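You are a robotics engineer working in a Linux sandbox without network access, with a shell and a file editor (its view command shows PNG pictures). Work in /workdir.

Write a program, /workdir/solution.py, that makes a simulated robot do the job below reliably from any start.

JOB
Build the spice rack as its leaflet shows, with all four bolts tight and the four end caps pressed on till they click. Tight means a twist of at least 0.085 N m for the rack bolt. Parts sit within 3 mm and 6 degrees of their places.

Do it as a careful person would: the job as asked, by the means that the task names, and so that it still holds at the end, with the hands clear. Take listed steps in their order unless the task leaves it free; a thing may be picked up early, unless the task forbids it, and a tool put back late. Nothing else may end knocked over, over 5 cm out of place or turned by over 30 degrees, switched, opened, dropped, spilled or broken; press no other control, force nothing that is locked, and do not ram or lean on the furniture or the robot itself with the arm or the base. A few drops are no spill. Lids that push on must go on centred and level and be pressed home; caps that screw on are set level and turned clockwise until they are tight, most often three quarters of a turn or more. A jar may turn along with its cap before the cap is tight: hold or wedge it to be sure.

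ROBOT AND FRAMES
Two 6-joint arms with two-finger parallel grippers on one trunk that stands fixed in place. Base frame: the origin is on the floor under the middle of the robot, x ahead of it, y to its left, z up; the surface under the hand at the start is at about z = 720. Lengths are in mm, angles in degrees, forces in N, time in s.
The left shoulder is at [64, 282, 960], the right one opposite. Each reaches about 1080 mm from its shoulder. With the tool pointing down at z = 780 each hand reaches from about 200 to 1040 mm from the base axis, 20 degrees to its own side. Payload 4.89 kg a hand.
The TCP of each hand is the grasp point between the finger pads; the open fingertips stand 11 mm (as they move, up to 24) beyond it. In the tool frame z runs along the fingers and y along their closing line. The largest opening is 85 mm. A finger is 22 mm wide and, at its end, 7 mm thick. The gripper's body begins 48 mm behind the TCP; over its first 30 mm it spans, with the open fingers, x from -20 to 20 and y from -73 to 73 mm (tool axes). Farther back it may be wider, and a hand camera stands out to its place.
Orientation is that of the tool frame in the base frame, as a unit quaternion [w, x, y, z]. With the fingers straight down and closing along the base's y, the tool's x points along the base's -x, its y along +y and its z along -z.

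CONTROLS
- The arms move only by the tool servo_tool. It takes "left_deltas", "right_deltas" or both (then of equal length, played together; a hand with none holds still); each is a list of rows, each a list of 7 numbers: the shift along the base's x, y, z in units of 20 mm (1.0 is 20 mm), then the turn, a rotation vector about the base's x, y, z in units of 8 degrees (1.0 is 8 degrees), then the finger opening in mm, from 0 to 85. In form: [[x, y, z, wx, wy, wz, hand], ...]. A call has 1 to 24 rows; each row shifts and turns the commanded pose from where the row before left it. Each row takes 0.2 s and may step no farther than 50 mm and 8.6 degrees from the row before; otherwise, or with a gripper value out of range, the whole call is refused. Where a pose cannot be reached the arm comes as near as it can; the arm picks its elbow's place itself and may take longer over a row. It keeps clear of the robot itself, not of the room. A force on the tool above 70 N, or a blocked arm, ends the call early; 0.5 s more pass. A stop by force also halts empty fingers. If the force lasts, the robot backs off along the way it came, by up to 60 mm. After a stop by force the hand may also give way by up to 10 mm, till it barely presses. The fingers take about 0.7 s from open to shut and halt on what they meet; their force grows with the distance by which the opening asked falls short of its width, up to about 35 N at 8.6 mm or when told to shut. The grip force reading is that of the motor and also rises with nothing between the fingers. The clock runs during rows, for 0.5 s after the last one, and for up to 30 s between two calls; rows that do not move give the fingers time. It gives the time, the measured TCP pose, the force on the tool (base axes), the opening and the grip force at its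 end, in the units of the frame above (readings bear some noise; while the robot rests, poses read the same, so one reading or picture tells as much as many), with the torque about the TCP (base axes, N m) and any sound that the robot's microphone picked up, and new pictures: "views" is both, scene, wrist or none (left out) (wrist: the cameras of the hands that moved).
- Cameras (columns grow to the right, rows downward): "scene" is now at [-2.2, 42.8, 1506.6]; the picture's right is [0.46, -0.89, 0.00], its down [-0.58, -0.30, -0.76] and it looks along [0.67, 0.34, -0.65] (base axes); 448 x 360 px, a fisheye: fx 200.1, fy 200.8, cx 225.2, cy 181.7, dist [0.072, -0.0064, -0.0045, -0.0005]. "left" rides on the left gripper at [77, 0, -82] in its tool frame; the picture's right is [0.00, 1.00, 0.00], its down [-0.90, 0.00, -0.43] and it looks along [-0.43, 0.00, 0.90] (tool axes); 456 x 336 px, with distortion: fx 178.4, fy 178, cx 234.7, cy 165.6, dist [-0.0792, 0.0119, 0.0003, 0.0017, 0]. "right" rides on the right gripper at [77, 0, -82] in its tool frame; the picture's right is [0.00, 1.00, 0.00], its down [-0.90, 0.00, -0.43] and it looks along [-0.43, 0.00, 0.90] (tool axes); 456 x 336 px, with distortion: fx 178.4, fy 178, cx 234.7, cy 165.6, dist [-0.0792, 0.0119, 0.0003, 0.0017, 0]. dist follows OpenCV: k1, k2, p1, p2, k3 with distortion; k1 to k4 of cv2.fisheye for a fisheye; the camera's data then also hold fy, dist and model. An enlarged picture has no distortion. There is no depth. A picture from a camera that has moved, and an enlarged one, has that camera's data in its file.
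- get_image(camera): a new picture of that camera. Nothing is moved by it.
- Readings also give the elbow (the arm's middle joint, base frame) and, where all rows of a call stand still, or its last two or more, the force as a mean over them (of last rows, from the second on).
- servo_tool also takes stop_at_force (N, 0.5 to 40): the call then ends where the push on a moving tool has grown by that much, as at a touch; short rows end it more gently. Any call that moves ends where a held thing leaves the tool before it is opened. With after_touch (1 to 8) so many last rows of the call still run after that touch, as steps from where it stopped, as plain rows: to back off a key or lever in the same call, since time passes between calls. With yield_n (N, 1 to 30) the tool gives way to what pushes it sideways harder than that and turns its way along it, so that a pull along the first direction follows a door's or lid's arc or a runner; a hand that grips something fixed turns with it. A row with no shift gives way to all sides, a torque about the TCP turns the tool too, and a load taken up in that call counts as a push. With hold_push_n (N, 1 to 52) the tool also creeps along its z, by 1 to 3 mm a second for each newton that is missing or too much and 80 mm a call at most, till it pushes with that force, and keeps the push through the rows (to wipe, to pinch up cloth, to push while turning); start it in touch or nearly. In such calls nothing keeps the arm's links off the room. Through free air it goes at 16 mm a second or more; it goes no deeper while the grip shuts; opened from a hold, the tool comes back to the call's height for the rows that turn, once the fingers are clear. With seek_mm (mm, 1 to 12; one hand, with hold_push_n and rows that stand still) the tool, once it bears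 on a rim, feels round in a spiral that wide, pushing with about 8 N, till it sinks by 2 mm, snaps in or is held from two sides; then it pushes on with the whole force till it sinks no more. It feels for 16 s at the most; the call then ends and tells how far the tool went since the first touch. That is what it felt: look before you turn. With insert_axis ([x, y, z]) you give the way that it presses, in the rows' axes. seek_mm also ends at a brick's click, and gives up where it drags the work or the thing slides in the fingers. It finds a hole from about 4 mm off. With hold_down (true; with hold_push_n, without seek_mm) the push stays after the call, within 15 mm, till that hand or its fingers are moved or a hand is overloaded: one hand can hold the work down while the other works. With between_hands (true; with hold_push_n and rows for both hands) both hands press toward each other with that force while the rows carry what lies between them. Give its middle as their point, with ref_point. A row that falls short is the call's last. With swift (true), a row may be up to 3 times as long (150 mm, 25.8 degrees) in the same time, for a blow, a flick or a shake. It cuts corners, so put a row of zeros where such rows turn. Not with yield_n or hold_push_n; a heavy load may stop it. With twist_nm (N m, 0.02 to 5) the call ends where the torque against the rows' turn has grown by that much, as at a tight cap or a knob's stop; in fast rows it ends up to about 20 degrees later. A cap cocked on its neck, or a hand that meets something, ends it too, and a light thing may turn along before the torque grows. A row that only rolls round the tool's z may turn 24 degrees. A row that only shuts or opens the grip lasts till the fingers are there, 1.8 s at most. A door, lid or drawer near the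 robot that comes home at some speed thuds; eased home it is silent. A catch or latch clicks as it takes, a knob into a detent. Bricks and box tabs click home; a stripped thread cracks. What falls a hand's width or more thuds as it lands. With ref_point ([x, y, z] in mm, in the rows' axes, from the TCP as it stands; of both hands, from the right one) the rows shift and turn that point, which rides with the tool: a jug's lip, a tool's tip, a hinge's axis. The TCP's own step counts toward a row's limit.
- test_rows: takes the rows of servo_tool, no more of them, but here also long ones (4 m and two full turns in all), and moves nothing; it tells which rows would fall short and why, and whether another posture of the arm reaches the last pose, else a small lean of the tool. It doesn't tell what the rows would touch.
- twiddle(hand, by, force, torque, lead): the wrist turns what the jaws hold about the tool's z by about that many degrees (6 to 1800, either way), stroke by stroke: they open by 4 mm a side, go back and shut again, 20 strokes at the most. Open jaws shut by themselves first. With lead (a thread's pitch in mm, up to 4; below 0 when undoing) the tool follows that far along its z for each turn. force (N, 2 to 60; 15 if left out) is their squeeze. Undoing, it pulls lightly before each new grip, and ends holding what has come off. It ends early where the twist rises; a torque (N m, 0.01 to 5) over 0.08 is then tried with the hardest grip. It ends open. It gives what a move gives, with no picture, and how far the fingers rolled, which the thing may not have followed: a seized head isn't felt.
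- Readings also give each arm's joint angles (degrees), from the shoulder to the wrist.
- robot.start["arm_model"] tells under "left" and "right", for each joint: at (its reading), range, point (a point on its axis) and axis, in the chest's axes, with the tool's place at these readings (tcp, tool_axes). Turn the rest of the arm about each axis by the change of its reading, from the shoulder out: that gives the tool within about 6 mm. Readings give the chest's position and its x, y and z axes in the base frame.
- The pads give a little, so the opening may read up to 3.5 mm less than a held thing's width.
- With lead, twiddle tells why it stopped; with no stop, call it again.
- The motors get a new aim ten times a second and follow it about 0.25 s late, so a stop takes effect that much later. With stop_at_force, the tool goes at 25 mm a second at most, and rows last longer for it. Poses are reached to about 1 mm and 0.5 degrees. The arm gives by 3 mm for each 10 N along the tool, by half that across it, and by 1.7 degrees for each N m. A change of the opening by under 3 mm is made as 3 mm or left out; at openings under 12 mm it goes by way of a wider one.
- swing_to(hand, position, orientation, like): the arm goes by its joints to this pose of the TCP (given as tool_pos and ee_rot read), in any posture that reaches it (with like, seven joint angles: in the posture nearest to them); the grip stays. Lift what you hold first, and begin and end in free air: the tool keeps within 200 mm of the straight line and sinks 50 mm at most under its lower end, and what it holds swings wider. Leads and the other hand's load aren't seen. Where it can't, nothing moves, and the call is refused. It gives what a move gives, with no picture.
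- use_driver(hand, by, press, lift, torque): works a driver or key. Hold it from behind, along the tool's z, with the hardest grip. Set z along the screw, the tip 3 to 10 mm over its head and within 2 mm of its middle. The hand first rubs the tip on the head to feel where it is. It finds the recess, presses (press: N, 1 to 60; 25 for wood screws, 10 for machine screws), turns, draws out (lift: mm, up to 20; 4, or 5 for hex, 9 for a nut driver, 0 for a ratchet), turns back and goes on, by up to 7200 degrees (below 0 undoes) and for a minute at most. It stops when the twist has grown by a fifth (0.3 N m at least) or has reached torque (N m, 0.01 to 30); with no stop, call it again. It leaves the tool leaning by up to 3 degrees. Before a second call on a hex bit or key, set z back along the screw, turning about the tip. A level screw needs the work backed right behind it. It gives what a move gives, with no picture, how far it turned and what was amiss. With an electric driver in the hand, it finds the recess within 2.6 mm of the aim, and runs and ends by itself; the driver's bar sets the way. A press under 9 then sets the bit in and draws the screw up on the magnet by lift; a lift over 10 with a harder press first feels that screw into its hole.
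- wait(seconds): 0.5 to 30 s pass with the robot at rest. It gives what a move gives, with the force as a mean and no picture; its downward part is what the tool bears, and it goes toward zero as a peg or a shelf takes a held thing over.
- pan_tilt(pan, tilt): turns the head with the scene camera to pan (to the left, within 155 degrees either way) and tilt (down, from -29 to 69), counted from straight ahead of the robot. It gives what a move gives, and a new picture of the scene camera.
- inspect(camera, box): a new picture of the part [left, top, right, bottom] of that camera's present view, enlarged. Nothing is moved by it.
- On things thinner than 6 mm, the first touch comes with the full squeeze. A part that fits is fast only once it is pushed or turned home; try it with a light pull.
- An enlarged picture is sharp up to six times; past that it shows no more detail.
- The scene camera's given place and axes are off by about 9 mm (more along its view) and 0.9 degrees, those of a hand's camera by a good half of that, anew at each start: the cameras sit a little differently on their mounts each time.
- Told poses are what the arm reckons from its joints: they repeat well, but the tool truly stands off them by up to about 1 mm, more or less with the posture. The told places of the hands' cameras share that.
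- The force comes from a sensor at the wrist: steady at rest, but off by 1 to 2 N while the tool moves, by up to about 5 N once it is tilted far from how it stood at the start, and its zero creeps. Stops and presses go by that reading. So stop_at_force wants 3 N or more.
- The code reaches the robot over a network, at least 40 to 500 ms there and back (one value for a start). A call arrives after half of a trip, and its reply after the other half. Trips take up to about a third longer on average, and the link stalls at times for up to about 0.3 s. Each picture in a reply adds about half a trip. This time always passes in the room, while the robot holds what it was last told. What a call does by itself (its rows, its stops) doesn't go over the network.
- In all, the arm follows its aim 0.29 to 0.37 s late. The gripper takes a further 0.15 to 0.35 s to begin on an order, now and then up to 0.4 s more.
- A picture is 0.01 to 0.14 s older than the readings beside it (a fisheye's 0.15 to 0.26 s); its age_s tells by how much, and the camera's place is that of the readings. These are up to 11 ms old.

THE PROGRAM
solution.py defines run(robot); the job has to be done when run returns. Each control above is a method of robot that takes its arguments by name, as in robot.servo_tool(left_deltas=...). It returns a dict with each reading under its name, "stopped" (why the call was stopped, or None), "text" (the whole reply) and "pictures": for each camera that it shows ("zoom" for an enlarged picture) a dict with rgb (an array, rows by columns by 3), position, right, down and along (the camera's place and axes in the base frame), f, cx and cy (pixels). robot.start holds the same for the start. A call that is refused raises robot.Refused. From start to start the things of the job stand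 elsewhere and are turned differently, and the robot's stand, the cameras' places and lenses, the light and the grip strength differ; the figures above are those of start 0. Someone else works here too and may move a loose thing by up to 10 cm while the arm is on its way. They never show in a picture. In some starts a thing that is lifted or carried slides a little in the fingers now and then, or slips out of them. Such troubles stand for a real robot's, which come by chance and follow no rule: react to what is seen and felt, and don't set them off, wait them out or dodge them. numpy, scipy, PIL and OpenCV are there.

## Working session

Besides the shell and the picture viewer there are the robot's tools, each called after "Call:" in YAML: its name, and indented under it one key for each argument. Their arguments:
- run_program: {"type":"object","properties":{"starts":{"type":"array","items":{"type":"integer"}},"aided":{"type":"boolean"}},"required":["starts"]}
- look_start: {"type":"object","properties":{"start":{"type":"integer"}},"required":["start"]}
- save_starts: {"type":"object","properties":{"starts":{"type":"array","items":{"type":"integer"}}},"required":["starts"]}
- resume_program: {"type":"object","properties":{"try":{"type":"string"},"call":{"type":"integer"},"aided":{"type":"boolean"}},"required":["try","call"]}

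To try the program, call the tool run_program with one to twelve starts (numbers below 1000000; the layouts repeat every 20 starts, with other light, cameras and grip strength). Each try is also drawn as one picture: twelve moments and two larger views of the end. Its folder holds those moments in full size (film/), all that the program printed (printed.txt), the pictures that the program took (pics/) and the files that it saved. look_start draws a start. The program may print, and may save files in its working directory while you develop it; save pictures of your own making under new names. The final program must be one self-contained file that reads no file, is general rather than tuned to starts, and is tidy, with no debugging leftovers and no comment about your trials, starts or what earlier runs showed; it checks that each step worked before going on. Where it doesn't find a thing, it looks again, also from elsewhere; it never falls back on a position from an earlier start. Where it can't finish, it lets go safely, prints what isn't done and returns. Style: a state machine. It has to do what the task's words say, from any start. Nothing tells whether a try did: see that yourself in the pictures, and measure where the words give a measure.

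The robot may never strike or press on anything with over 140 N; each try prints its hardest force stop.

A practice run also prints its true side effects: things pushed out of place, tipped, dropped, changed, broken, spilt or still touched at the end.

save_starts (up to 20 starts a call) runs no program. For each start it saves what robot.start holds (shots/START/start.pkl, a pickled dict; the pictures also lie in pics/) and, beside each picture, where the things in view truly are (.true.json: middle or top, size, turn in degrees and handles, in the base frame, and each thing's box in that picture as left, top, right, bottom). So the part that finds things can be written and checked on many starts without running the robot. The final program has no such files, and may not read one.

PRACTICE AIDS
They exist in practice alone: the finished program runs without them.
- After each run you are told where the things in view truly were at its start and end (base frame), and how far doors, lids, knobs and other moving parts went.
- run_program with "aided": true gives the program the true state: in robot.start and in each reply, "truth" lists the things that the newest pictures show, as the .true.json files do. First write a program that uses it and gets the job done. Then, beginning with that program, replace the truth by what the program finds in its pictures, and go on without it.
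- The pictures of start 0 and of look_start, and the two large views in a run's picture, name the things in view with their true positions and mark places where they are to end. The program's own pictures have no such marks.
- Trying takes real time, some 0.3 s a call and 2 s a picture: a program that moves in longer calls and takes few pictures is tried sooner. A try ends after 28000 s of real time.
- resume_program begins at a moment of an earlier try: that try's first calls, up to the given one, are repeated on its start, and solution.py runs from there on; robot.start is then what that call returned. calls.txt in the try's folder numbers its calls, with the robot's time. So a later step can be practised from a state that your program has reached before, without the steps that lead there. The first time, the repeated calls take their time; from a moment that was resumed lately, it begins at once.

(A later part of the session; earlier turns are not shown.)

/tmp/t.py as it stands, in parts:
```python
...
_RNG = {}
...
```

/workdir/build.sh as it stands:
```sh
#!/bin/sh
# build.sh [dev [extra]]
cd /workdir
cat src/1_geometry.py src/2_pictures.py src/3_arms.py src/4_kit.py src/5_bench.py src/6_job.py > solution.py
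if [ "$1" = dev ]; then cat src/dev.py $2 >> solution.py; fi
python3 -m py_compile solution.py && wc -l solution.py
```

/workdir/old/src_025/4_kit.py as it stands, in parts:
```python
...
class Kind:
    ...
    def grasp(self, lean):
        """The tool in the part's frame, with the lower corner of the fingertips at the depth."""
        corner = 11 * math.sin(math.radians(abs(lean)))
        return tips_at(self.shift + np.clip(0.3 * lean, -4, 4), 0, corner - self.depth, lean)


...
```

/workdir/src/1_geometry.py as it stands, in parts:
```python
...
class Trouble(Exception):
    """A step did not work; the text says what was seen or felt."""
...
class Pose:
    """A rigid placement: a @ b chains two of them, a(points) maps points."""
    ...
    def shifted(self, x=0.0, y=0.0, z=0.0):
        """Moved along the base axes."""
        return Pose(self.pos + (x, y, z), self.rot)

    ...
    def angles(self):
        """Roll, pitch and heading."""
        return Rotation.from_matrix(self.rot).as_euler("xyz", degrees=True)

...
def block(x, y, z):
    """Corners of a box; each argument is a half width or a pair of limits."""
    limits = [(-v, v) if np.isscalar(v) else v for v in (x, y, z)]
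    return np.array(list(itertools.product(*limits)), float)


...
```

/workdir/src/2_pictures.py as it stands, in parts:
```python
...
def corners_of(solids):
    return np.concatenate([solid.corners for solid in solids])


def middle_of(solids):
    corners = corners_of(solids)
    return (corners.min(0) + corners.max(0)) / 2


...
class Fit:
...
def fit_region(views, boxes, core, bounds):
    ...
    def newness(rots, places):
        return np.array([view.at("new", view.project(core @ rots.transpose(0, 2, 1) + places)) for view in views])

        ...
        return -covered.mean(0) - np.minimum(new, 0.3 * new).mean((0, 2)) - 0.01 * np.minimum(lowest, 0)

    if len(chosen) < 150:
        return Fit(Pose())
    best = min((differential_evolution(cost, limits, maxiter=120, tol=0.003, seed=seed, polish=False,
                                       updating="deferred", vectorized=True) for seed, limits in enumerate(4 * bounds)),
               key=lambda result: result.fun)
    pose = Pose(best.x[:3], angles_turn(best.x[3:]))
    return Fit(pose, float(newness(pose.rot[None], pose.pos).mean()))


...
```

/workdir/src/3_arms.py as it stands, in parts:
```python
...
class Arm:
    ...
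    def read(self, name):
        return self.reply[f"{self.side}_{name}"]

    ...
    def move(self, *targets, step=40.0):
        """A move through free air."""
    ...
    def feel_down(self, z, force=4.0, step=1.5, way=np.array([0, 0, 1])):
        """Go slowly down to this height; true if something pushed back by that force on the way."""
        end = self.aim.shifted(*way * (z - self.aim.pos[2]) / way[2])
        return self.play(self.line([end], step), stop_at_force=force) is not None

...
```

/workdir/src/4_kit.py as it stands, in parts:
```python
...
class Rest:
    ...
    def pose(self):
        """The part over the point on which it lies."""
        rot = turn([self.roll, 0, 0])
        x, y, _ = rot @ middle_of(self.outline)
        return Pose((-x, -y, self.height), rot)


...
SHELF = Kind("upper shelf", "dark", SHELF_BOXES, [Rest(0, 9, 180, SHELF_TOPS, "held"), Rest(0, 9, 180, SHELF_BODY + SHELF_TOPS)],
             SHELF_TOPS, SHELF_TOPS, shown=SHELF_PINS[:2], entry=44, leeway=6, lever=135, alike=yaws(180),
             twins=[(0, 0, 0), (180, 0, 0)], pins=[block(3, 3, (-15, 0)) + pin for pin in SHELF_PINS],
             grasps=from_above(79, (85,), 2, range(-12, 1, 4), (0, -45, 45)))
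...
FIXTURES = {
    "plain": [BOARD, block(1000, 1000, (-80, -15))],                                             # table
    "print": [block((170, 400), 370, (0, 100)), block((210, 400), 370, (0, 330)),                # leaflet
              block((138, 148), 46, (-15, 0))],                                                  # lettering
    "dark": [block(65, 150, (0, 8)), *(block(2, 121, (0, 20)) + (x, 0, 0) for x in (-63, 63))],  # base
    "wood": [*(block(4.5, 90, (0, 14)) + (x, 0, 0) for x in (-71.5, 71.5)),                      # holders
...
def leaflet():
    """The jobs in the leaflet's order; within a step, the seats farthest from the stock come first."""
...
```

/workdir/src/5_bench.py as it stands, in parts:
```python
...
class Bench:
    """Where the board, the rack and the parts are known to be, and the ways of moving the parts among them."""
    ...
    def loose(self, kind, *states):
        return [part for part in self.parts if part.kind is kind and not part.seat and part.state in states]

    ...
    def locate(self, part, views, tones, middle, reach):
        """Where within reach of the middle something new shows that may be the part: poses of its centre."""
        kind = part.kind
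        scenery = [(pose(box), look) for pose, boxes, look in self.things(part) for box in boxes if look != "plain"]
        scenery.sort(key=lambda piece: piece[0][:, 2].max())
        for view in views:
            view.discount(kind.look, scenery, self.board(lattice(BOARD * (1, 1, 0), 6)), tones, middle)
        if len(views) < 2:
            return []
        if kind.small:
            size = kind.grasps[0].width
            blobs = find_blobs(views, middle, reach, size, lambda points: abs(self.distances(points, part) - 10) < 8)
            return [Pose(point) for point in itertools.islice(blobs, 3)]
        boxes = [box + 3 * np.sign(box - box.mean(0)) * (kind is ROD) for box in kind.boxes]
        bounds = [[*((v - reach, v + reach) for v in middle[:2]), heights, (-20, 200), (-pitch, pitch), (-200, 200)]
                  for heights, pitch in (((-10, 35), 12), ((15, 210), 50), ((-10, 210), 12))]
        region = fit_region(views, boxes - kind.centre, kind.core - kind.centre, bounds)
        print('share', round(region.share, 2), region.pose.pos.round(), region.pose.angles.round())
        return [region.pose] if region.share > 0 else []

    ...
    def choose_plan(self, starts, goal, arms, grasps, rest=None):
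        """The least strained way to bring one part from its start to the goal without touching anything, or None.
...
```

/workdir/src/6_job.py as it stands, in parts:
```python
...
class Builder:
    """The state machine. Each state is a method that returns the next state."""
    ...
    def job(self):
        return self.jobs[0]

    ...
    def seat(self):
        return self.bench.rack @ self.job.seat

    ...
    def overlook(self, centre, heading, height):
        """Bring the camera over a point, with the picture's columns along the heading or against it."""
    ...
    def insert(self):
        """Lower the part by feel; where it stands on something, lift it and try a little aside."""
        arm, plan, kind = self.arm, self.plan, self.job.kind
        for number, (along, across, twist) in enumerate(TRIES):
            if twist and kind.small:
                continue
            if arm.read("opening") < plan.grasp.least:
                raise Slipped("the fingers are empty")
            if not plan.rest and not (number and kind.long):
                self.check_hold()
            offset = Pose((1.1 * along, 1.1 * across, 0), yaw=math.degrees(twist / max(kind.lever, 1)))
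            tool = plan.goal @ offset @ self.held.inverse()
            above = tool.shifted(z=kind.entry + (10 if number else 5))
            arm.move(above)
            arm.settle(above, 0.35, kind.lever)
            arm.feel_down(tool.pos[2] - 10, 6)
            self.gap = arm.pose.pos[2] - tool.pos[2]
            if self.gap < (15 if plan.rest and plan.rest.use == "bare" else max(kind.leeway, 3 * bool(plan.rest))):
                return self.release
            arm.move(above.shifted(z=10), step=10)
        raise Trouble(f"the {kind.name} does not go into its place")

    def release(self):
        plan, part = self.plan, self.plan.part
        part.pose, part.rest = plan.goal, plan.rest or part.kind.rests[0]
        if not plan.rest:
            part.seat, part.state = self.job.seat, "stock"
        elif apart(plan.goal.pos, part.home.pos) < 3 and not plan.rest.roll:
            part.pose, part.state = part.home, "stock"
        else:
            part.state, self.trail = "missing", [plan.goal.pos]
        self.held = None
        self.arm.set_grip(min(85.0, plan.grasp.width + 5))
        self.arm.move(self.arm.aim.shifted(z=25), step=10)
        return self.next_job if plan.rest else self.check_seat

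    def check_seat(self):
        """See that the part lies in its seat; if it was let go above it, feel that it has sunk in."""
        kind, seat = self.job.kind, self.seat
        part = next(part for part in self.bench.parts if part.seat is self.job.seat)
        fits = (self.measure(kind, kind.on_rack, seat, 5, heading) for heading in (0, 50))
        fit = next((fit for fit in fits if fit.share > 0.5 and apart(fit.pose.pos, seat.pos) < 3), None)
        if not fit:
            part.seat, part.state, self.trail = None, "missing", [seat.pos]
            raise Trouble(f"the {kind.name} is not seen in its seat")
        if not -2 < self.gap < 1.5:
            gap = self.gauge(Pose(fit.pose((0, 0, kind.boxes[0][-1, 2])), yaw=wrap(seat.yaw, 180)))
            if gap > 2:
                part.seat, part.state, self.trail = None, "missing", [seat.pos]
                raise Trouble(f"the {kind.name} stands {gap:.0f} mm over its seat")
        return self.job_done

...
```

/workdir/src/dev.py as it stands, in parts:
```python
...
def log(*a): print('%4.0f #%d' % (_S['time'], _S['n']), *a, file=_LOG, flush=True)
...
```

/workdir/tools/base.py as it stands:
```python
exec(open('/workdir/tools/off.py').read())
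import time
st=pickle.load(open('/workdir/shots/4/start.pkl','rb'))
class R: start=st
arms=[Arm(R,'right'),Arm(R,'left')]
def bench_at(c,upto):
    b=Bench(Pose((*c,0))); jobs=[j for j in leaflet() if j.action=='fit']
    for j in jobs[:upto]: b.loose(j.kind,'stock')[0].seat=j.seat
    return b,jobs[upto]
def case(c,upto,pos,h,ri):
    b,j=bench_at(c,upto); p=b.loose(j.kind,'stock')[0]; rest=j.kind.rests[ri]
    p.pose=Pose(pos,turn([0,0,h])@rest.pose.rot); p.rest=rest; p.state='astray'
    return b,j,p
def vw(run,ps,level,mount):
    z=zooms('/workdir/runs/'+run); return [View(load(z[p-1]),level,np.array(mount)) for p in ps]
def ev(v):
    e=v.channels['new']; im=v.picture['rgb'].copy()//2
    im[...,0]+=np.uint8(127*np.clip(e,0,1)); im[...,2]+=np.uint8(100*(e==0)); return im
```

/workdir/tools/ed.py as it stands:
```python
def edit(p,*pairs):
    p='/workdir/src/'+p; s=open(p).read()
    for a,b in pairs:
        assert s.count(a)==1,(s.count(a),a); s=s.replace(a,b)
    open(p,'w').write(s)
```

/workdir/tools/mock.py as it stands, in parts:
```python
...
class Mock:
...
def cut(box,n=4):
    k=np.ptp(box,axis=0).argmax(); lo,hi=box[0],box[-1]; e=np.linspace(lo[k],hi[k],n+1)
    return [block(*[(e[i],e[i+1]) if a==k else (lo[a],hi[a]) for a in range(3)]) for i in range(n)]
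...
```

```bash
cd /workdir && cat > /tmp/e.py <<'E'
exec(open('/workdir/tools/ed.py').read())
edit('2_pictures.py',('''    return Fit(pose, float(newness(pose.rot[None], pose.pos).mean()))''','''    return Fit(pose, float(np.sort(newness(pose.rot[None], pose.pos).mean((1, 2)))[-2:].mean()))'''))
edit('5_bench.py',("        print('share', round(region.share, 2), region.pose.pos.round(), region.pose.angles.round())\n","        print('share', round(region.share, 2))\n"),('region.share > 0 else','region.share > 0.15 else'))
edit('6_job.py',('''            offset = Pose((1.1 * along, 1.1 * across, 0), yaw=math.degrees(twist / max(kind.lever, 1)))
''','''            shift = (across, along, 0) if kind is SHELF else (along, across, 0)
            offset = Pose(1.1 * np.array(shift), yaw=math.degrees(twist / max(kind.lever, 1)))
'''),
('''            arm.feel_down(tool.pos[2] - 10, 6)
            self.gap = arm.pose.pos[2] - tool.pos[2]
            if self.gap <''','''            self.lower_to(tool.pos[2])
            if kind is SHELF and not plan.rest and self.gap < 12:
                self.ease_in(tool.pos[2])
            if self.gap <'''),
('''    def release(self):
''','''    def lower_to(self, z):
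        self.arm.feel_down(z - 10, 6)
        self.gap = self.arm.pose.pos[2] - z

    def ease_in(self, z):
        """Between the posts, an end flange of the shelf may stand on a frame: lower it anew, shifted along its length."""
        above = self.arm.aim.shifted(z=12)
        for along in (0, 1.2, -1.2, 2.4, -2.4, 0):
            if self.gap > 1.5:
                self.arm.move(self.arm.aim.shifted(z=8), above.shifted(*along * self.seat.rot[:, 0]), step=6)
                self.lower_to(z)

    def release(self):
'''),
('''                part.seat, part.state, self.trail = None, "missing", [seat.pos]
                raise Trouble(f"the {kind.name} stands''','''                part.seat, part.state, part.pose = None, "astray", fit.pose.shifted(z=gap)
                raise Trouble(f"the {kind.name} stands'''))
E
python3 /tmp/e.py; S=0.75 python3 tools/loc.py 033_start5:117,125,133,142,146 033_start13:172,176,183 032_start9:60,64,68 | paste - - | cut -c1-150
```

```text
share 0.14	033_start5 p117 guard rod -> [] 10s
share 0.15	033_start5 p125 guard rod -> [([717.0, -210.0, 21.0], [1.0, -1.0, -180.0])] 9s
share -0.02	033_start5 p133 guard rod -> [] 11s
share -0.02	033_start5 p142 guard rod -> [] 12s
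share -0.03	033_start5 p146 guard rod -> [] 12s
share 0.18	033_start13 p172 guard rod -> [([782.0, -173.0, 14.0], [113.0, -3.0, 171.0])] 10s
share 0.12	033_start13 p176 guard rod -> [] 11s
share 0.0	033_start13 p183 guard rod -> [] 0s
share 0.0	032_start9 p60 side frame -> [] 7s
share 0.0	032_start9 p64 side frame -> [] 3s
share 0.0	032_start9 p68 side frame -> [] 3s
```

```bash
cd /workdir && cat > /tmp/e.py <<'E'
exec(open('/workdir/tools/ed.py').read())
edit('5_bench.py',("        print('share', round(region.share, 2))\n",""),('region.share > 0.15 else','region.share > 0.01 else'))
E
python3 /tmp/e.py; cat tools/mock.py | head -30; (time python3 tools/mock.py) 2>&1 | tail -30 | cut -c1-200
```

```text
exec(open('/workdir/tools/base.py').read())
COL={'dark':(60,60,62),'wood':(200,160,105),'teal':(70,150,160),'glint':(205,205,200)}
class Mock:
    class Refused(Exception): pass
    def __init__(s):
        s.start=st; s.r=dict(st); s.r['stopped']=None; s.r['text']=''; s.scene=[]; s.pics=[]
        s.cam={a.side:a.camera for a in arms}
    def pose(s,side):
        w,x,y,z=s.r[side+'_ee_rot']; return Pose(s.r[side+'_tool_pos'],Rotation.from_quat([x,y,z,w]).as_matrix())
    def servo_tool(s,**k):
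        s.r=dict(s.r)
        for side in ('left','right'):
            for row in k.get(side+'_deltas',[]):
                p=s.pose(side); x,y,z,w=Rotation.from_matrix(turn(8*np.array(row[3:6]))@p.rot).as_quat()
                s.r[side+'_tool_pos']=p.pos+20*np.array(row[:3]); s.r[side+'_ee_rot']=[w,x,y,z]; s.r[side+'_opening']=row[6]
        return s.r
    def inspect(s,camera,box):
        L=st['pictures'][camera]; c=s.pose(camera)@s.cam[camera]; k=456/(box[2]-box[0])
        pic=dict(position=c.pos,right=c.rot[:,0],down=c.rot[:,1],along=c.rot[:,2],f=L['f']*k*.93,cx=(L['cx']-box[0])*k,cy=(L['cy']-box[1])*k,rgb=np.zeros((336,456,3),np.uint8))
        v=View(pic,735.); im=np.full((336,456,3),(95,135,110),np.uint8)
        hand=hand_points(85); T=s.pose(camera).shifted(z=-735)
        F=[(T(hand[(sd*hand[:,1]>5)&(hand[:,2]>-40)]*(.9,.97,1)),COL['dark']) for sd in (-1,1)]
        for pts,col in s.scene[:1]+sorted(s.scene[1:],key=lambda q:q[0][:,2].max()+12*(len(q[0])==28))+F:
            cv2.fillConvexPoly(im,cv2.convexHull(np.int32(np.clip(v.project(pts),-2e4,2e4)*16)),col,cv2.LINE_AA,4)
        pic['rgb']=np.clip(cv2.GaussianBlur(im,(0,0),.8)+np.random.normal(0,2,im.shape),0,255).astype(np.uint8); s.pics.append(pic['rgb'])
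        return {'pictures':{'zoom':pic}}
def cut(box,n=4):
    k=np.ptp(box,axis=0).argmax(); lo,hi=box[0],box[-1]; e=np.linspace(lo[k],hi[k],n+1)
    return [block(*[(e[i],e[i+1]) if a==k else (lo[a],hi[a]) for a in range(3)]) for i in range(n)]
def scene_of(b,part,pose):
Traceback (most recent call last):
  File "/workdir/tools/mock.py", line 41, in <module>
    for name in sys.argv[1].split(','):
                ~~~~~~~~^^^
IndexError: list index out of range

real	0m0.638s
user	0m0.724s
sys	0m0.077s
```

```bash
cd /workdir && cat > /tmp/t5.py <<'E'
src=open('/workdir/tools/mock.py').read().split("def cut(")[0]; exec(src)
C=[(710,80),(660,-20),(760,130),(760,30),(710,-20),(610,130),(610,-20),(660,80),(810,-70),(660,30),(710,30),(810,80),(710,130),(760,80),(810,-20),(760,-20),(810,130),(610,-70)]
def sweep():
    out={}
    for c in C:
        B=Builder(Mock()); b=B.bench=Bench(Pose((*c,0))); A=B.arms
        for k,j in enumerate(j for j in leaflet() if j.action=='fit'):
            p=b.choose_plan({q:q.pose for q in b.loose(j.kind,'stock')},b.rack@j.seat,A[:1] if k<5 else A,j.kind.grasps)
            if not p: out[c,k]=None; continue
            B.arm=p.arm; kind=j.kind; r=[p.arm.side,round((p.start@p.grasp.tool).tilt)]
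            for outline,g in ((kind.rests[0].outline,p.part.pose),(kind.on_rack,b.rack@j.seat)):
                corners, middle = g(corners_of(outline)), g(middle_of(outline)); radius = np.linalg.norm(corners - middle, axis=1).max()
                try: B.overlook(middle,(g.heading + 90) * (radius > 60), 135 + 0.45 * radius); r.append(round(p.arm.aim.pos[2]))
                except Trouble as e: r.append(str(e))
            out[c,k]=r; p.part.seat=j.seat
    return out
new=sweep()
FIXTURES['print']=[block((170, 400), 270, (0, 100)), block((210, 400), 270, (0, 330))]
old=sweep()
print([ (k,old[k],new[k]) for k in new if new[k]!=old[k] or not new[k] or any(isinstance(x,str) for x in new[k][1:])])
E
time python3 /tmp/t5.py
```

```text
[]
real	0m43.251s
user	0m42.931s
sys	0m0.123s
```

```bash
cd /workdir && cat > /tmp/sc.py <<'E'
DROPS = {'bolt': 1, 'guard rod': 1, 'end cap': 1}
SPAN = (0.05, 0.35)
SEED = 5
REAL_LIMIT = 4200
def SKIP(k, j):
    return k in (9, 10, 11, 16, 17)
E
cat > /tmp/extra.py <<'E'
_H = HOOK
def HOOK(b, state):
    if state.__name__ == 'insert' and b.job.kind is SHELF and not _RNG.get('off'):
        _RNG['off'] = 1; s = 1 if int(b.bench.board.pos[1] + 25) // 50 % 2 else -1
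        b.plan.goal = b.plan.goal @ Pose((0, 1.3 * s, 0)); log('OFFSET', s)
    return _H(b, state)
E
cat /tmp/sc.py src/drops2.py /tmp/extra.py > /tmp/t.py && ./build.sh dev /tmp/t.py && rm -rf old/src_034 && cp -r src old/src_034
```

```text
2019 solution.py
```

Call:
run_program:
  starts: [3,6,8,17]
  aided: true

```text
start 3: the program ran to its end; ended at 2136 s after 1023 calls; force stops 0; side effects: sr cap0 on the floor; picture: runs/034_start3/film.png
truly, at the start (base frame, mm): bamboo slat middle [595.0, 325.0, 748.0], turned -90.0 degrees; bamboo slat middle [631.0, 325.0, 748.0], turned -90.0 degrees; bamboo slat middle [667.0, 325.0, 748.0], turned -90.0 degrees; bamboo slat middle [703.0, 325.0, 748.0], turned -90.0 degrees; bamboo slat middle [739.0, 325.0, 748.0], turned -90.0 degrees; side frame middle [832.0, 380.0, 815.0], turned -90.0 degrees; guard rod middle [740.0, -170.0, 754.0], turned 0.0 degrees; side frame middle [832.0, 290.0, 815.0], turned -90.0 degrees; guard rod middle [740.0, -210.0, 754.0], turned 0.0 degrees; upper shelf middle [620.0, 30.0, 755.0], turned -90.0 degrees; rack bolt middle [600.0, -335.0, 749.0], turned -90.0 degrees; end cap middle [605.0, -272.0, 748.0], turned -90.0 degrees; rack bolt middle [635.0, -335.0, 749.0], turned -90.0 degrees; end cap middle [653.0, -272.0, 748.0], turned -90.0 degrees; end cap middle [701.0, -272.0, 748.0], turned -90.0 degrees; rack bolt middle [705.0, -335.0, 749.0], turned -90.0 degrees
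truly, at the end (base frame, mm): bamboo slat middle [794.0, 30.0, 755.0], turned -90.0 degrees; bamboo slat middle [759.0, 30.0, 755.0], turned -90.0 degrees; bamboo slat middle [725.0, 30.0, 755.0], turned -90.0 degrees; bamboo slat middle [703.0, 325.0, 748.0], turned -90.0 degrees; bamboo slat middle [739.0, 325.0, 748.0], turned -90.0 degrees; side frame middle [759.0, 165.0, 823.0], turned -90.0 degrees; guard rod middle [708.0, 30.0, 891.0], turned 90.0 degrees; side frame middle [759.0, -105.0, 823.0], turned -90.0 degrees; guard rod middle [808.0, 30.0, 891.0], turned 90.0 degrees; upper shelf middle [758.0, 29.0, 871.0], turned -90.0 degrees; rack bolt middle [741.0, 165.0, 871.0], turned -134.0 degrees; end cap middle [808.0, 164.0, 907.0], turned -90.0 degrees; rack bolt middle [777.0, -105.0, 871.0], turned -144.0 degrees; end cap middle [709.0, 164.0, 907.0], turned 0.0 degrees; end cap middle [749.0, -272.0, 748.0], turned -90.0 degrees
trouble: dropped on purpose
trouble: the bolt does not go into its place
trouble: dropped on purpose
trouble: dropped on purpose
trouble: dropped on purpose
trouble: dropped on purpose
trouble: dropped on purpose
trouble: the end cap is not found
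trouble: dropped on purpose
the spice rack is built

start 6: the program ran to its end; ended at 3042 s after 1427 calls; force stops 0; side effects: none; picture: runs/034_start6/film.png
truly, at the start (base frame, mm): bamboo slat middle [445.0, 425.0, 748.0], turned -90.0 degrees; bamboo slat middle [481.0, 425.0, 748.0], turned -90.0 degrees; bamboo slat middle [517.0, 425.0, 748.0], turned -90.0 degrees; bamboo slat middle [553.0, 425.0, 748.0], turned -90.0 degrees; bamboo slat middle [589.0, 425.0, 748.0], turned -90.0 degrees; side frame middle [682.0, 480.0, 815.0], turned -90.0 degrees; guard rod middle [590.0, -70.0, 754.0], turned 0.0 degrees; side frame middle [682.0, 390.0, 815.0], turned -90.0 degrees; guard rod middle [590.0, -110.0, 754.0], turned 0.0 degrees; upper shelf middle [470.0, 130.0, 755.0], turned -90.0 degrees; rack bolt middle [450.0, -235.0, 749.0], turned -90.0 degrees; end cap middle [455.0, -172.0, 748.0], turned -90.0 degrees; end cap middle [503.0, -172.0, 748.0], turned -90.0 degrees; end cap middle [551.0, -172.0, 748.0], turned -90.0 degrees; end cap middle [599.0, -172.0, 748.0], turned -90.0 degrees; red hex key middle [680.0, -205.0, 787.0], turned 0.0 degrees
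truly, at the end (base frame, mm): bamboo slat middle [644.0, 130.0, 755.0], turned -90.0 degrees; bamboo slat middle [609.0, 130.0, 755.0], turned -90.0 degrees; bamboo slat middle [575.0, 131.0, 755.0], turned -90.0 degrees; bamboo slat middle [553.0, 425.0, 748.0], turned -90.0 degrees; bamboo slat middle [589.0, 425.0, 748.0], turned -90.0 degrees; side frame middle [609.0, 265.0, 823.0], turned -90.0 degrees; guard rod middle [559.0, 131.0, 891.0], turned 90.0 degrees; side frame middle [609.0, -5.0, 823.0], turned -90.0 degrees; guard rod middle [659.0, 129.0, 891.0], turned -90.0 degrees; upper shelf middle [609.0, 130.0, 871.0], turned -90.0 degrees; end cap middle [559.0, 266.0, 907.0], turned -90.0 degrees; end cap middle [551.0, -172.0, 748.0], turned -90.0 degrees; rack bolt middle [591.0, 265.0, 871.0], turned -90.0 degrees; end cap middle [599.0, -172.0, 748.0], turned -90.0 degrees
trouble: the part left the fingers
trouble: dropped on purpose
trouble: the fingers did not get hold of the bolt
trouble: the fingers did not get hold of the bolt
trouble: the fingers did not get hold of the bolt
trouble: dropped on purpose
trouble: the fingers did not get hold of the bolt
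trouble: dropped on purpose
trouble: dropped on purpose
trouble: the fingers did not get hold of the guard rod
trouble: the fingers did not get hold of the guard rod
trouble: the fingers did not get hold of the guard rod
trouble: no guard rod can be taken
trouble: the fingers did not get hold of the guard rod
trouble: dropped on purpose
trouble: dropped on purpose
trouble: the part left the fingers
trouble: dropped on purpose
the spice rack is built

start 8: the program ran to its end; ended at 2658 s after 1202 calls; force stops 0; side effects: none; picture: runs/034_start8/film.png
truly, at the start (base frame, mm): bamboo slat middle [495.0, 375.0, 748.0], turned -90.0 degrees; bamboo slat middle [531.0, 375.0, 748.0], turned -90.0 degrees; bamboo slat middle [567.0, 375.0, 748.0], turned -90.0 degrees; bamboo slat middle [603.0, 375.0, 748.0], turned -90.0 degrees; bamboo slat middle [639.0, 375.0, 748.0], turned -90.0 degrees; side frame middle [732.0, 430.0, 815.0], turned -90.0 degrees; guard rod middle [640.0, -120.0, 754.0], turned 0.0 degrees; side frame middle [732.0, 340.0, 815.0], turned -90.0 degrees; guard rod middle [640.0, -160.0, 754.0], turned 0.0 degrees; upper shelf middle [520.0, 80.0, 755.0], turned -90.0 degrees; end cap middle [505.0, -222.0, 748.0], turned -90.0 degrees; end cap middle [553.0, -222.0, 748.0], turned -90.0 degrees; end cap middle [601.0, -222.0, 748.0], turned -90.0 degrees; rack bolt middle [605.0, -285.0, 749.0], turned -90.0 degrees; end cap middle [649.0, -222.0, 748.0], turned -90.0 degrees; spice rack base middle [660.0, 80.0, 750.0], turned -90.0 degrees
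truly, at the end (base frame, mm): bamboo slat middle [695.0, 80.0, 755.0], turned -90.0 degrees; bamboo slat middle [660.0, 80.0, 755.0], turned -90.0 degrees; bamboo slat middle [627.0, 80.0, 755.0], turned -90.0 degrees; bamboo slat middle [603.0, 375.0, 748.0], turned -90.0 degrees; bamboo slat middle [639.0, 375.0, 748.0], turned -90.0 degrees; side frame middle [660.0, 215.0, 823.0], turned -90.0 degrees; guard rod middle [611.0, 81.0, 891.0], turned -90.0 degrees; side frame middle [661.0, -55.0, 823.0], turned -90.0 degrees; guard rod middle [638.0, -161.0, 754.0], turned 0.0 degrees; upper shelf middle [661.0, 80.0, 871.0], turned -90.0 degrees; end cap middle [711.0, 215.0, 907.0], turned -90.0 degrees; end cap middle [599.0, -130.0, 744.0], turned 9.0 degrees; rack bolt middle [679.0, -55.0, 871.0], turned 147.0 degrees; end cap middle [611.0, 215.0, 907.0], turned -90.0 degrees; rack bolt middle [642.0, 215.0, 871.0], turned -91.0 degrees; end cap middle [649.0, -222.0, 748.0], turned -90.0 degrees
trouble: the part left the fingers
trouble: the part left the fingers
trouble: dropped on purpose
trouble: dropped on purpose
trouble: the fingers did not get hold of the bolt
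trouble: the part left the fingers
trouble: the fingers did not get hold of the bolt
trouble: the fingers did not get hold of the bolt
trouble: the fingers did not get hold of the bolt
trouble: dropped on purpose
trouble: dropped on purpose
trouble: the guard rod is not found
trouble: the fingers did not get hold of the guard rod
trouble: the fingers did not get hold of the guard rod
trouble: the fingers did not get hold of the guard rod
trouble: the guard rod is not felt
trouble: the fingers did not get hold of the guard rod
trouble: dropped on purpose
trouble: dropped on purpose
trouble: the fingers did not get hold of the end cap
trouble: the fingers did not get hold of the end cap
trouble: the fingers did not get hold of the end cap
trouble: the fingers did not get hold of the end cap
trouble: the fingers did not get hold of the end cap
trouble: the fingers did not get hold of the end cap
the spice rack is built

start 17: the program did not end by itself; ended at 3511 s after 2120 calls; force stops 0; side effects: sr cap0 on the floor; picture: runs/034_start17/film.png
truly, at the start (base frame, mm): bamboo slat middle [495.0, 275.0, 748.0], turned -90.0 degrees; bamboo slat middle [531.0, 275.0, 748.0], turned -90.0 degrees; bamboo slat middle [567.0, 275.0, 748.0], turned -90.0 degrees; bamboo slat middle [603.0, 275.0, 748.0], turned -90.0 degrees; bamboo slat middle [639.0, 275.0, 748.0], turned -90.0 degrees; side frame middle [732.0, 330.0, 815.0], turned -90.0 degrees; guard rod middle [640.0, -220.0, 754.0], turned 0.0 degrees; side frame middle [732.0, 240.0, 815.0], turned -90.0 degrees; guard rod middle [640.0, -260.0, 754.0], turned 0.0 degrees; upper shelf middle [520.0, -20.0, 755.0], turned -90.0 degrees; rack bolt middle [500.0, -385.0, 749.0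], turned -90.0 degrees; end cap middle [505.0, -322.0, 748.0], turned -90.0 degrees; rack bolt middle [535.0, -385.0, 749.0], turned -90.0 degrees; end cap middle [553.0, -322.0, 748.0], turned -90.0 degrees; end cap middle [601.0, -322.0, 748.0], turned -90.0 degrees; rack bolt middle [605.0, -385.0, 749.0], turned -90.0 degrees
truly, at the end (base frame, mm): bamboo slat middle [694.0, -19.0, 759.0], turned -90.0 degrees; bamboo slat middle [661.0, -18.0, 759.0], turned -90.0 degrees; bamboo slat middle [626.0, -18.0, 759.0], turned -91.0 degrees; bamboo slat middle [601.0, 275.0, 748.0], turned -92.0 degrees; bamboo slat middle [639.0, 275.0, 748.0], turned -89.0 degrees; side frame middle [660.0, -167.0, 815.0], turned -90.0 degrees; guard rod middle [611.0, -26.0, 891.0], turned 90.0 degrees; side frame middle [661.0, 114.0, 831.0], turned -90.0 degrees; guard rod middle [711.0, -27.0, 891.0], turned 90.0 degrees; upper shelf middle [662.0, -24.0, 872.0], turned -90.0 degrees; rack bolt middle [679.0, 112.0, 879.0], turned 36.0 degrees; end cap middle [578.0, -327.0, 10.0], turned -42.0 degrees; rack bolt middle [617.0, 197.0, 739.0], turned -172.0 degrees; end cap middle [553.0, -321.0, 748.0], turned -91.0 degrees; rack bolt middle [678.0, -157.0, 863.0], turned -145.0 degrees; end cap middle [601.0, -322.0, 748.0], turned -94.0 degrees
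trouble: dropped on purpose
trouble: dropped on purpose
trouble: the part left the fingers
trouble: dropped on purpose
trouble: the right arm did not get to [ 683. -154.  179.]
trouble: the part left the fingers
trouble: the bolt is not found
trouble: the bolt does not go into its place
trouble: the bolt does not go into its place
trouble: the bolt does not go into its place
trouble: the bolt does not go into its place
trouble: the bolt does not go into its place
trouble: the bolt does not go into its place
trouble: the bolt does not go into its place
trouble: the bolt does not go into its place
trouble: the bolt does not go into its place
trouble: the bolt does not go into its place
trouble: the bolt does not go into its place
trouble: the bolt does not go into its place
trouble: the bolt does not go into its place
trouble: the bolt does not go into its place
trouble: the bolt does not go into its place
trouble: dropped on purpose
trouble: dropped on purpose
trouble: the end cap is not where it was
trouble: the end cap is not found
trouble: dropped on purpose
trouble: the fingers did not get hold of the end cap
trouble: the end cap does not go into its place
```

```bash
cd /workdir; for s in 3 6 8 17; do grep -A14 OFFSET runs/034_start$s/log.txt | grep "OFFSET\|feel\|touch\|measure upper" | cut -c1-120; done; sed -n '/JOB fit bolt/,$p' runs/034_start17/log.txt | grep -v "settled\|hold p\|pattern" | cut -c1-175 | head -135
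```

```text
 337 #170 OFFSET 1
 349 #177     feel True gap 24.5 o 78.8 F [0.1, 0.1, -0.8] T [0.19, 0.09, -0.02]
 358 #180     feel True gap 24.3 o 78.8 F [0.9, -0.8, -1.2] T [0.24, 0.02, 0.2]
 370 #184     feel True gap 1.4 o 78.8 F [-0.3, -0.2, -1.8] T [0.09, -0.03, 0.0]
 377 #188   measure upper shelf p48 [-0.33  0.43  0.  ] h0.02 share 1.00 T-d [-0.2 -1.2 -0.3] yaw -90.0 tilt 0
 380 #200 OFFSET 1
 385 #204     feel True gap 38.1 o 78.9 F [0.2, 0.5, -2.1] T [-0.07, 0.01, -0.01]
 396 #211     feel True gap 38.2 o 78.9 F [0.5, 0.4, -2.4] T [-0.05, 0.05, -0.04]
 413 #219     feel True gap 0.4 o 78.9 F [0.3, 0.1, -2.4] T [-0.03, 0.02, -0.01]
 419 #223   measure upper shelf p60 [0.5  0.54 0.  ] h-0.24 share 1.00 T-d [-0.3 -0.8 -0.3] yaw -90.0 tilt 0
 458 #219 OFFSET -1
 466 #224     feel True gap 37.5 o 78.7 F [-0.2, 0.1, -2.0] T [-0.02, -0.02, 0.02]
 484 #232     feel True gap -0.2 o 78.7 F [0.2, 0.2, -2.1] T [-0.03, 0.06, 0.02]
 490 #236   measure upper shelf p68 [ 0.68 -0.89  0.  ] h-0.05 share 1.00 T-d [-0.4  0.2 -0.3] yaw -90.0 tilt 0
 319 #172 OFFSET -1
 326 #177     feel True gap 37.6 o 78.7 F [0.8, -0.1, -2.0] T [0.02, 0.13, 0.01]
 338 #181     feel True gap -0.1 o 78.7 F [0.6, -0.1, -2.2] T [0.06, 0.09, 0.0]
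 344 #185   measure upper shelf p48 [0.19 0.05 0.  ] h-0.10 share 1.00 T-d [-0.1  0.7 -0.3] yaw -90.0 tilt 0
 344 #185 JOB fit bolt [ 18.  135.  144.6] attempt 1
 349 #189   rack True [659.64 -19.49   0.  ] h-0.00 n4 miss 0.15 tilt 0
 353 #191   measure bolt p51 [-0.7  0.   0. ] h-0.00 share 1.00 T-d [0.2 0.1 0.5] yaw -90.0 tilt 0
 353 #191   plan right o18 c0 y0 t0 s491 y-0 t0 s88 cpu 8
 366 #197     ['heard: thud, thud']
 366 #197 DROP bolt row 5 of 21 [ 525.62 -313.63  240.41]
 368 #198 TROUBLE in carry dropped on purpose
 368 #198     at [ 550.3 -241.6  240. ] h-179.77 from [ 499.79 -385.06   22.  ] to [677.65 115.51 144.6 ]
 369 #199 JOB fit bolt [ 18.  135.  144.6] attempt 3
 369 #199   find_missing
 372 #201   measure bolt p52 [-0.63  0.14  0.  ] h-0.00 share 1.00 T-d [ 0.1 -0.1  0.5] yaw -90.0 tilt 0
 375 #203   measure bolt p53 [-0.89  0.16  0.  ] h-0.00 share 1.00 T-d [ 0.4 -0.2  0.5] yaw -90.0 tilt 0
 386 #211     locate p57 4 views at [ 500. -385.   15.] -> [ 584. -333.   29.] cpu 8
 396 #217     locate p60 3 views at [ 584. -333.   29.] -> cpu 8
 396 #217   examine p60 False [ 584. -333.   29.] cpu 8
 407 #225     locate p64 4 views at [ 550. -241.   15.] -> cpu 9
 418 #233     locate p68 4 views at [ 500. -345.   15.] -> [ 584. -337.   37.] cpu 9
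 429 #241     locate p72 4 views at [ 500. -215.   15.] -> cpu 9
 440 #249     locate p76 4 views at [ 630. -215.   15.] -> cpu 9
 453 #257     locate p80 4 views at [ 501. -475.   15.] -> cpu 9
 461 #263     locate p83 3 views at [ 630. -345.   15.] -> [ 610. -357.    5.] [ 614. -341.    5.] cpu 10
 474 #271     locate p87 4 views at [ 610. -357.    5.] -> [ 612. -354.    7.] [ 609. -343.   32.] [ 611. -369.    3.] cpu 10
 474 #271     identify 4 views [ 611.5 -360.4    6.1] [77.  0. -6.] rest 1 1.44/0.97 T-d [ 0.7  0.1 -0.2] yaw -18.0 tilt 77
 474 #271   examine p87 True [ 611.5 -360.4    6.6] [77.  0. -6.] rest 1 T-d [ 0.7  0.1 -0.7] yaw -18.0 tilt 77 cpu 13
 474 #271 JOB fit bolt [ 18.  135.  144.6] attempt 4
 474 #271   plan right o20 c0 y84 t0 s376 y45 t0 s333 rest 1 [ 654.64 -385.78    6.2 ] h45.05 cpu 15
 507 #285     feel True gap 0.7 o 9.6 F [0.4, -0.3, 1.0] T [0.04, 0.06, 0.01]
 510 #287 JOB fit bolt [ 18.  135.  144.6] attempt 5
 510 #287   find_missing
 514 #289   measure bolt p88 [ 0.09 -0.19  0.  ] h-0.00 share 1.00 T-d [0.3 0.  0.5] yaw -90.0 tilt 0
 516 #291   measure bolt p89 [-0.7   0.21  0.  ] h-0.00 share 1.00 T-d [ 0.2 -0.2  0.5] yaw -90.0 tilt 0
 529 #299     locate p93 4 views at [ 659. -381.    5.] -> [ 658. -381.    3.] cpu 16
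 529 #299     identify 4 views [ 653.9 -385.9    5.4] [ 77.   0. -45.] rest 1 1.23/0.90 T-d [0.2 0.  0.5] yaw -58.0 tilt 77
 529 #299   examine p93 True [ 653.9 -385.9    6.6] [ 77.   0. -45.] rest 1 T-d [ 0.2  0.  -0.7] yaw -58.0 tilt 77 cpu 19
 529 #299 JOB fit bolt [ 18.  135.  144.6] attempt 6
 529 #299   plan right o20 c0 y-135 t52 s459 y0 t25 s613 rest 0 [ 499.79 -385.06   28.5 ] h0.05 cpu 19
 568 #314     feel True gap -0.2 o 9.6 F [1.5, -0.4, 0.0] T [0.09, 0.18, -0.01]
 570 #316 JOB fit bolt [ 18.  135.  144.6] attempt 7
 577 #320   rack True [659.7  -19.54   0.  ] h-0.03 n4 miss 0.15 tilt 0
 582 #322   measure bolt p96 [0.21 0.5  0.  ] h-0.00 share 1.00 T-d [ 0.  -0.4  0.5] yaw 41.0 tilt 0
 582 #322   plan right o18 c0 y0 t0 s491 y-0 t0 s88 cpu 20
 601 #331     feel True gap -0.1 o 9.6 F [0.4, -0.1, 0.6] T [0.0, 0.08, 0.02]
 606 #335   measure bolt p98 [ 0.   -1.17  0.  ] h0.00 share 1.00 T-d [ 0.2 -0.3 -0.1] yaw 40.0 tilt 0
 606 #335 JOB fit bolt [-18.  135.  144.6] attempt 1
 610 #339   rack True [659.45 -19.34   0.  ] h0.04 n4 miss 0.14 tilt 0
 613 #341   measure bolt p101 [-0.08 -0.06  0.  ] h-0.00 share 1.00 T-d [ 0.2 -0.   0.5] yaw -90.0 tilt 0
 613 #341   plan right o18 c0 y0 t0 s455 y0 t0 s114 cpu 20
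 625 #346     ['heard: thud']
 625 #346 DROP bolt row 6 of 20 [ 559.52 -269.43  239.1 ]
 627 #347 TROUBLE in carry dropped on purpose
 627 #347     at [ 575.9 -191.9  238.3] h-180.00 from [ 534.78 -384.96   22.  ] to [641.35 115.65 144.6 ]
 628 #348 JOB fit bolt [-18.  135.  144.6] attempt 3
 628 #348   find_missing
 631 #350   measure bolt p102 [ 0.26 -0.05  0.  ] h-0.00 share 1.00 T-d [0.  0.1 0.5] yaw -90.0 tilt 0
 634 #352   measure bolt p103 [-0.11 -0.28  0.  ] h-0.00 share 1.00 T-d [0.3 0.  0.5] yaw -90.0 tilt 0
 646 #360     locate p107 4 views at [ 535. -385.   15.] -> cpu 20
 656 #368     locate p111 4 views at [ 575. -192.   15.] -> [ 543. -136.    9.] cpu 20
 667 #376     locate p115 4 views at [ 543. -136.    9.] -> [ 544. -137.    3.] cpu 20
 667 #376     identify 4 views [ 546.5 -141.4    4.9] [77.  0. 25.] rest 1 1.21/0.87 T-d [ 0.1 -0.1  1.1] yaw 12.0 tilt 77
 667 #376   examine p115 True [ 546.5 -141.4    6.6] [77.  0. 25.] rest 1 T-d [ 0.1 -0.1 -0.7] yaw 12.0 tilt 77 cpu 24
 667 #376 JOB fit bolt [-18.  135.  144.6] attempt 4
 667 #376   plan right o21 c42 y-15 t0 s370 y-40 t0 s375 rest 1 [ 540.28 -146.26    6.63] h0.05 cpu 28
 697 #388     feel True gap 0.0 o 9.9 F [0.8, 0.3, 0.4] T [-0.03, 0.07, 0.01]
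 700 #390 JOB fit bolt [-18.  135.  144.6] attempt 5
 700 #390   find_missing
 713 #398     locate p119 4 views at [ 540. -140.    5.] -> [ 541. -141.    4.] cpu 28
 713 #398     identify 4 views [ 546.4 -146.5    5.6] [77.  0. 43.] rest 1 1.24/0.93 T-d [0.3 0.5 0.3] yaw 32.0 tilt 77
 713 #398   examine p119 True [ 546.4 -146.5    6.6] [77.  0. 43.] rest 1 T-d [ 0.3  0.5 -0.7] yaw 32.0 tilt 77 cpu 31
 713 #398 JOB fit bolt [-18.  135.  144.6] attempt 6
 713 #398   plan right o20 c43 y-0 t0 s378 y-43 t0 s376 rest 1 [ 540.28 -146.26    6.63] h0.05 cpu 35
 745 #411     feel True gap -0.3 o 9.9 F [0.8, 0.5, 0.5] T [-0.04, 0.07, 0.03]
 747 #413 JOB fit bolt [-18.  135.  144.6] attempt 7
 747 #413   find_missing
 760 #421     locate p123 4 views at [ 540. -140.    5.] -> [ 541. -141.    4.] cpu 35
 760 #421     identify 4 views [ 546.4 -146.8    5.4] [77.  0. 40.] rest 1 1.27/0.93 T-d [-0.1  0.4  0.5] yaw 28.0 tilt 77
 760 #421   examine p123 True [ 546.4 -146.8    6.6] [77.  0. 40.] rest 1 T-d [-0.1  0.4 -0.7] yaw 28.0 tilt 77 cpu 39
 760 #421 JOB fit bolt [-18.  135.  144.6] attempt 8
 760 #421   plan right o21 c42 y0 t0 s374 y-40 t0 s375 rest 1 [ 540.28 -146.26    6.63] h0.05 cpu 43
 787 #430     feel True gap -0.5 o 9.6 F [0.7, -0.3, 0.7] T [0.05, 0.04, 0.03]
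 789 #432 JOB fit bolt [-18.  135.  144.6] attempt 9
 789 #432   find_missing
 802 #440     locate p127 4 views at [ 540. -140.    5.] -> [ 543. -141.    5.] cpu 43
 802 #440     identify 4 views [ 547.8 -147.3    3.4] [77.  0. 43.] rest 1 1.21/0.90 T-d [-0.1  1.3  2.5] yaw 34.0 tilt 77
 802 #440   examine p127 True [ 547.8 -147.3    3.4] [77.  0. 43.] rest 1 T-d [-0.1  1.3  2.5] yaw 34.0 tilt 77 cpu 46
 802 #440 JOB fit bolt [-18.  135.  144.6] attempt 10
 802 #440   plan right o20 c52 y0 t0 s374 y-43 t0 s375 rest 1 [ 540.28 -146.26    6.63] h0.05 cpu 51
 833 #450     feel True gap -3.6 o 9.6 F [0.7, -0.2, 0.5] T [0.03, 0.09, 0.04]
 836 #452 JOB fit bolt [-18.  135.  144.6] attempt 11
 836 #452   find_missing
 848 #460     locate p131 4 views at [ 540. -140.    5.] -> [ 539. -139.    3.] cpu 52
 848 #460     identify 4 views [ 545.  -145.7    4.8] [77. -0. 43.] rest 1 1.20/0.93 T-d [-0.4  0.7  1.1] yaw 32.0 tilt 77
 848 #460   examine p131 True [ 545.  -145.7    6.6] [77. -0. 43.] rest 1 T-d [-0.4  0.7 -0.7] yaw 32.0 tilt 77 cpu 55
 848 #460 JOB fit bolt [-18.  135.  144.6] attempt 12
 848 #460   plan right o20 c43 y0 t0 s378 y-43 t0 s376 rest 1 [ 540.28 -146.26    6.63] h0.05 cpu 58
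 874 #468     feel True gap -0.4 o 9.9 F [0.3, 0.4, 0.9] T [-0.06, 0.01, 0.04]
 876 #470 JOB fit bolt [-18.  135.  144.6] attempt 13
 876 #470   find_missing
 889 #478     locate p135 4 views at [ 540. -140.    5.] -> [ 541. -140.    4.] cpu 59
 889 #478     identify 4 views [ 546.2 -146.4    5.8] [77. -0. 41.] rest 1 1.23/0.93 T-d [0.2 0.1 0.1] yaw 29.0 tilt 77
 889 #478   examine p135 True [ 546.2 -146.4    6.6] [77. -0. 41.] rest 1 T-d [ 0.2  0.1 -0.7] yaw 29.0 tilt 77 cpu 62
 889 #478 JOB fit bolt [-18.  135.  144.6] attempt 14
 889 #478   plan right o22 c43 y15 t0 s374 y-26 t0 s374 rest 1 [ 540.28 -146.26    6.63] h0.05 cpu 65
 920 #491     feel True gap -0.4 o 9.6 F [0.6, 0.2, 0.4] T [-0.02, 0.08, 0.02]
 923 #493 JOB fit bolt [-18.  135.  144.6] attempt 15
 923 #493   find_missing
 935 #501     locate p139 4 views at [ 540. -140.    5.] -> [ 544. -143.    4.] cpu 66
 935 #501     identify 4 views [ 549.4 -144.9    5.8] [77.  0. 62.] rest 1 1.26/0.90 T-d [-0.1  0.1  0.1] yaw 50.0 tilt 77
 935 #501   examine p139 True [ 549.4 -144.9    6.6] [77.  0. 62.] rest 1 T-d [-0.1  0.1 -0.7] yaw 50.0 tilt 77 cpu 69
 935 #501 JOB fit bolt [-18.  135.  144.6] attempt 16
 935 #501   plan right o20 c0 y-28 t0 s371 y135 t0 s377 rest 1 [ 534.42 -134.18    6.2 ] h135.05 cpu 72
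 972 #515     feel True gap 0.2 o 9.6 F [0.2, 0.2, 1.0] T [-0.02, 0.03, 0.02]
 975 #517 JOB fit bolt [-18.  135.  144.6] attempt 17
 975 #517   find_missing
 990 #526     locate p143 4 views at [ 539. -139.    5.] -> [ 538. -138.    3.] cpu 72
 990 #526     identify 4 views [ 533.9 -133.6    5.9] [  77.    0. -137.] rest 1 1.31/0.96 T-d [ 0.4  0.6 -0. ] yaw -148.0 tilt 77
 990 #526   examine p143 True [ 533.9 -133.6    6.6] [  77.    0. -137.] rest 1 T-d [ 0.4  0.6 -0.7] yaw -148.0 tilt 77 cpu 75
 990 #526 JOB fit bolt [-18.  135.  144.6] attempt 18
 990 #526   plan right o20 c0 y133 t52 s381 y0 t25 s575 rest 0 [ 534.78 -384.96   28.5 ] h0.05 cpu 76
1009 #532     ['heard: thud']
1009 #532     STOP stopped in row 8 (right hand): the held thing left the tool; the commanded pose is now the measured one
1009 #532 TROUBLE in carry the part left the fingers
1009 #532     at [ 526.5 -145.2  235.4] h-55.99 from [ 533.92 -133.59    6.63] to [ 534.78 -384.96   28.5 ]
1010 #533 JOB fit bolt [-18.  135.  144.6] attempt 20
1010 #533   find_missing
1025 #542     locate p147 4 views at [ 534. -134.   15.] -> [ 510. -118.    5.] cpu 76
1036 #550     locate p151 4 views at [ 510. -118.    5.] -> [ 509. -119.    3.] cpu 76
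1036 #550     identify 4 views [ 505.3 -114.5    5.7] [  77.    0. -135.] rest 1 1.29/0.92 T-d [-0.2  0.3  0.2] yaw 33.0 tilt 77
1036 #550   examine p151 True [ 505.3 -114.5    6.6] [  77.    0. -135.] rest 1 T-d [-0.2  0.3 -0.7] yaw 33.0 tilt 77 cpu 79
1036 #550 JOB fit bolt [-18.  135.  144.6] attempt 21
1036 #550   plan right o20 c0 y135 t52 s389 y0 t25 s575 rest 0 [ 534.78 -384.96   28.5 ] h0.05 cpu 79
1076 #567     feel True gap -0.7 o 8.3 F [2.1, -0.4, 0.0] T [0.08, 0.1, 0.01]
1080 #569 JOB fit bolt [-18.  135.  144.6] attempt 22
1086 #573   rack True [660.51 -19.25   0.  ] h0.33 n4 miss 0.14 tilt 0
1091 #575   measure bolt p154 [-0.45 -0.31  0.  ] h-0.00 share 1.00 T-d [0.7 0.3 0.5] yaw -152.0 tilt 0
1091 #575   plan right o18 c0 y0 t0 s456 y0 t0 s114 cpu 79
```

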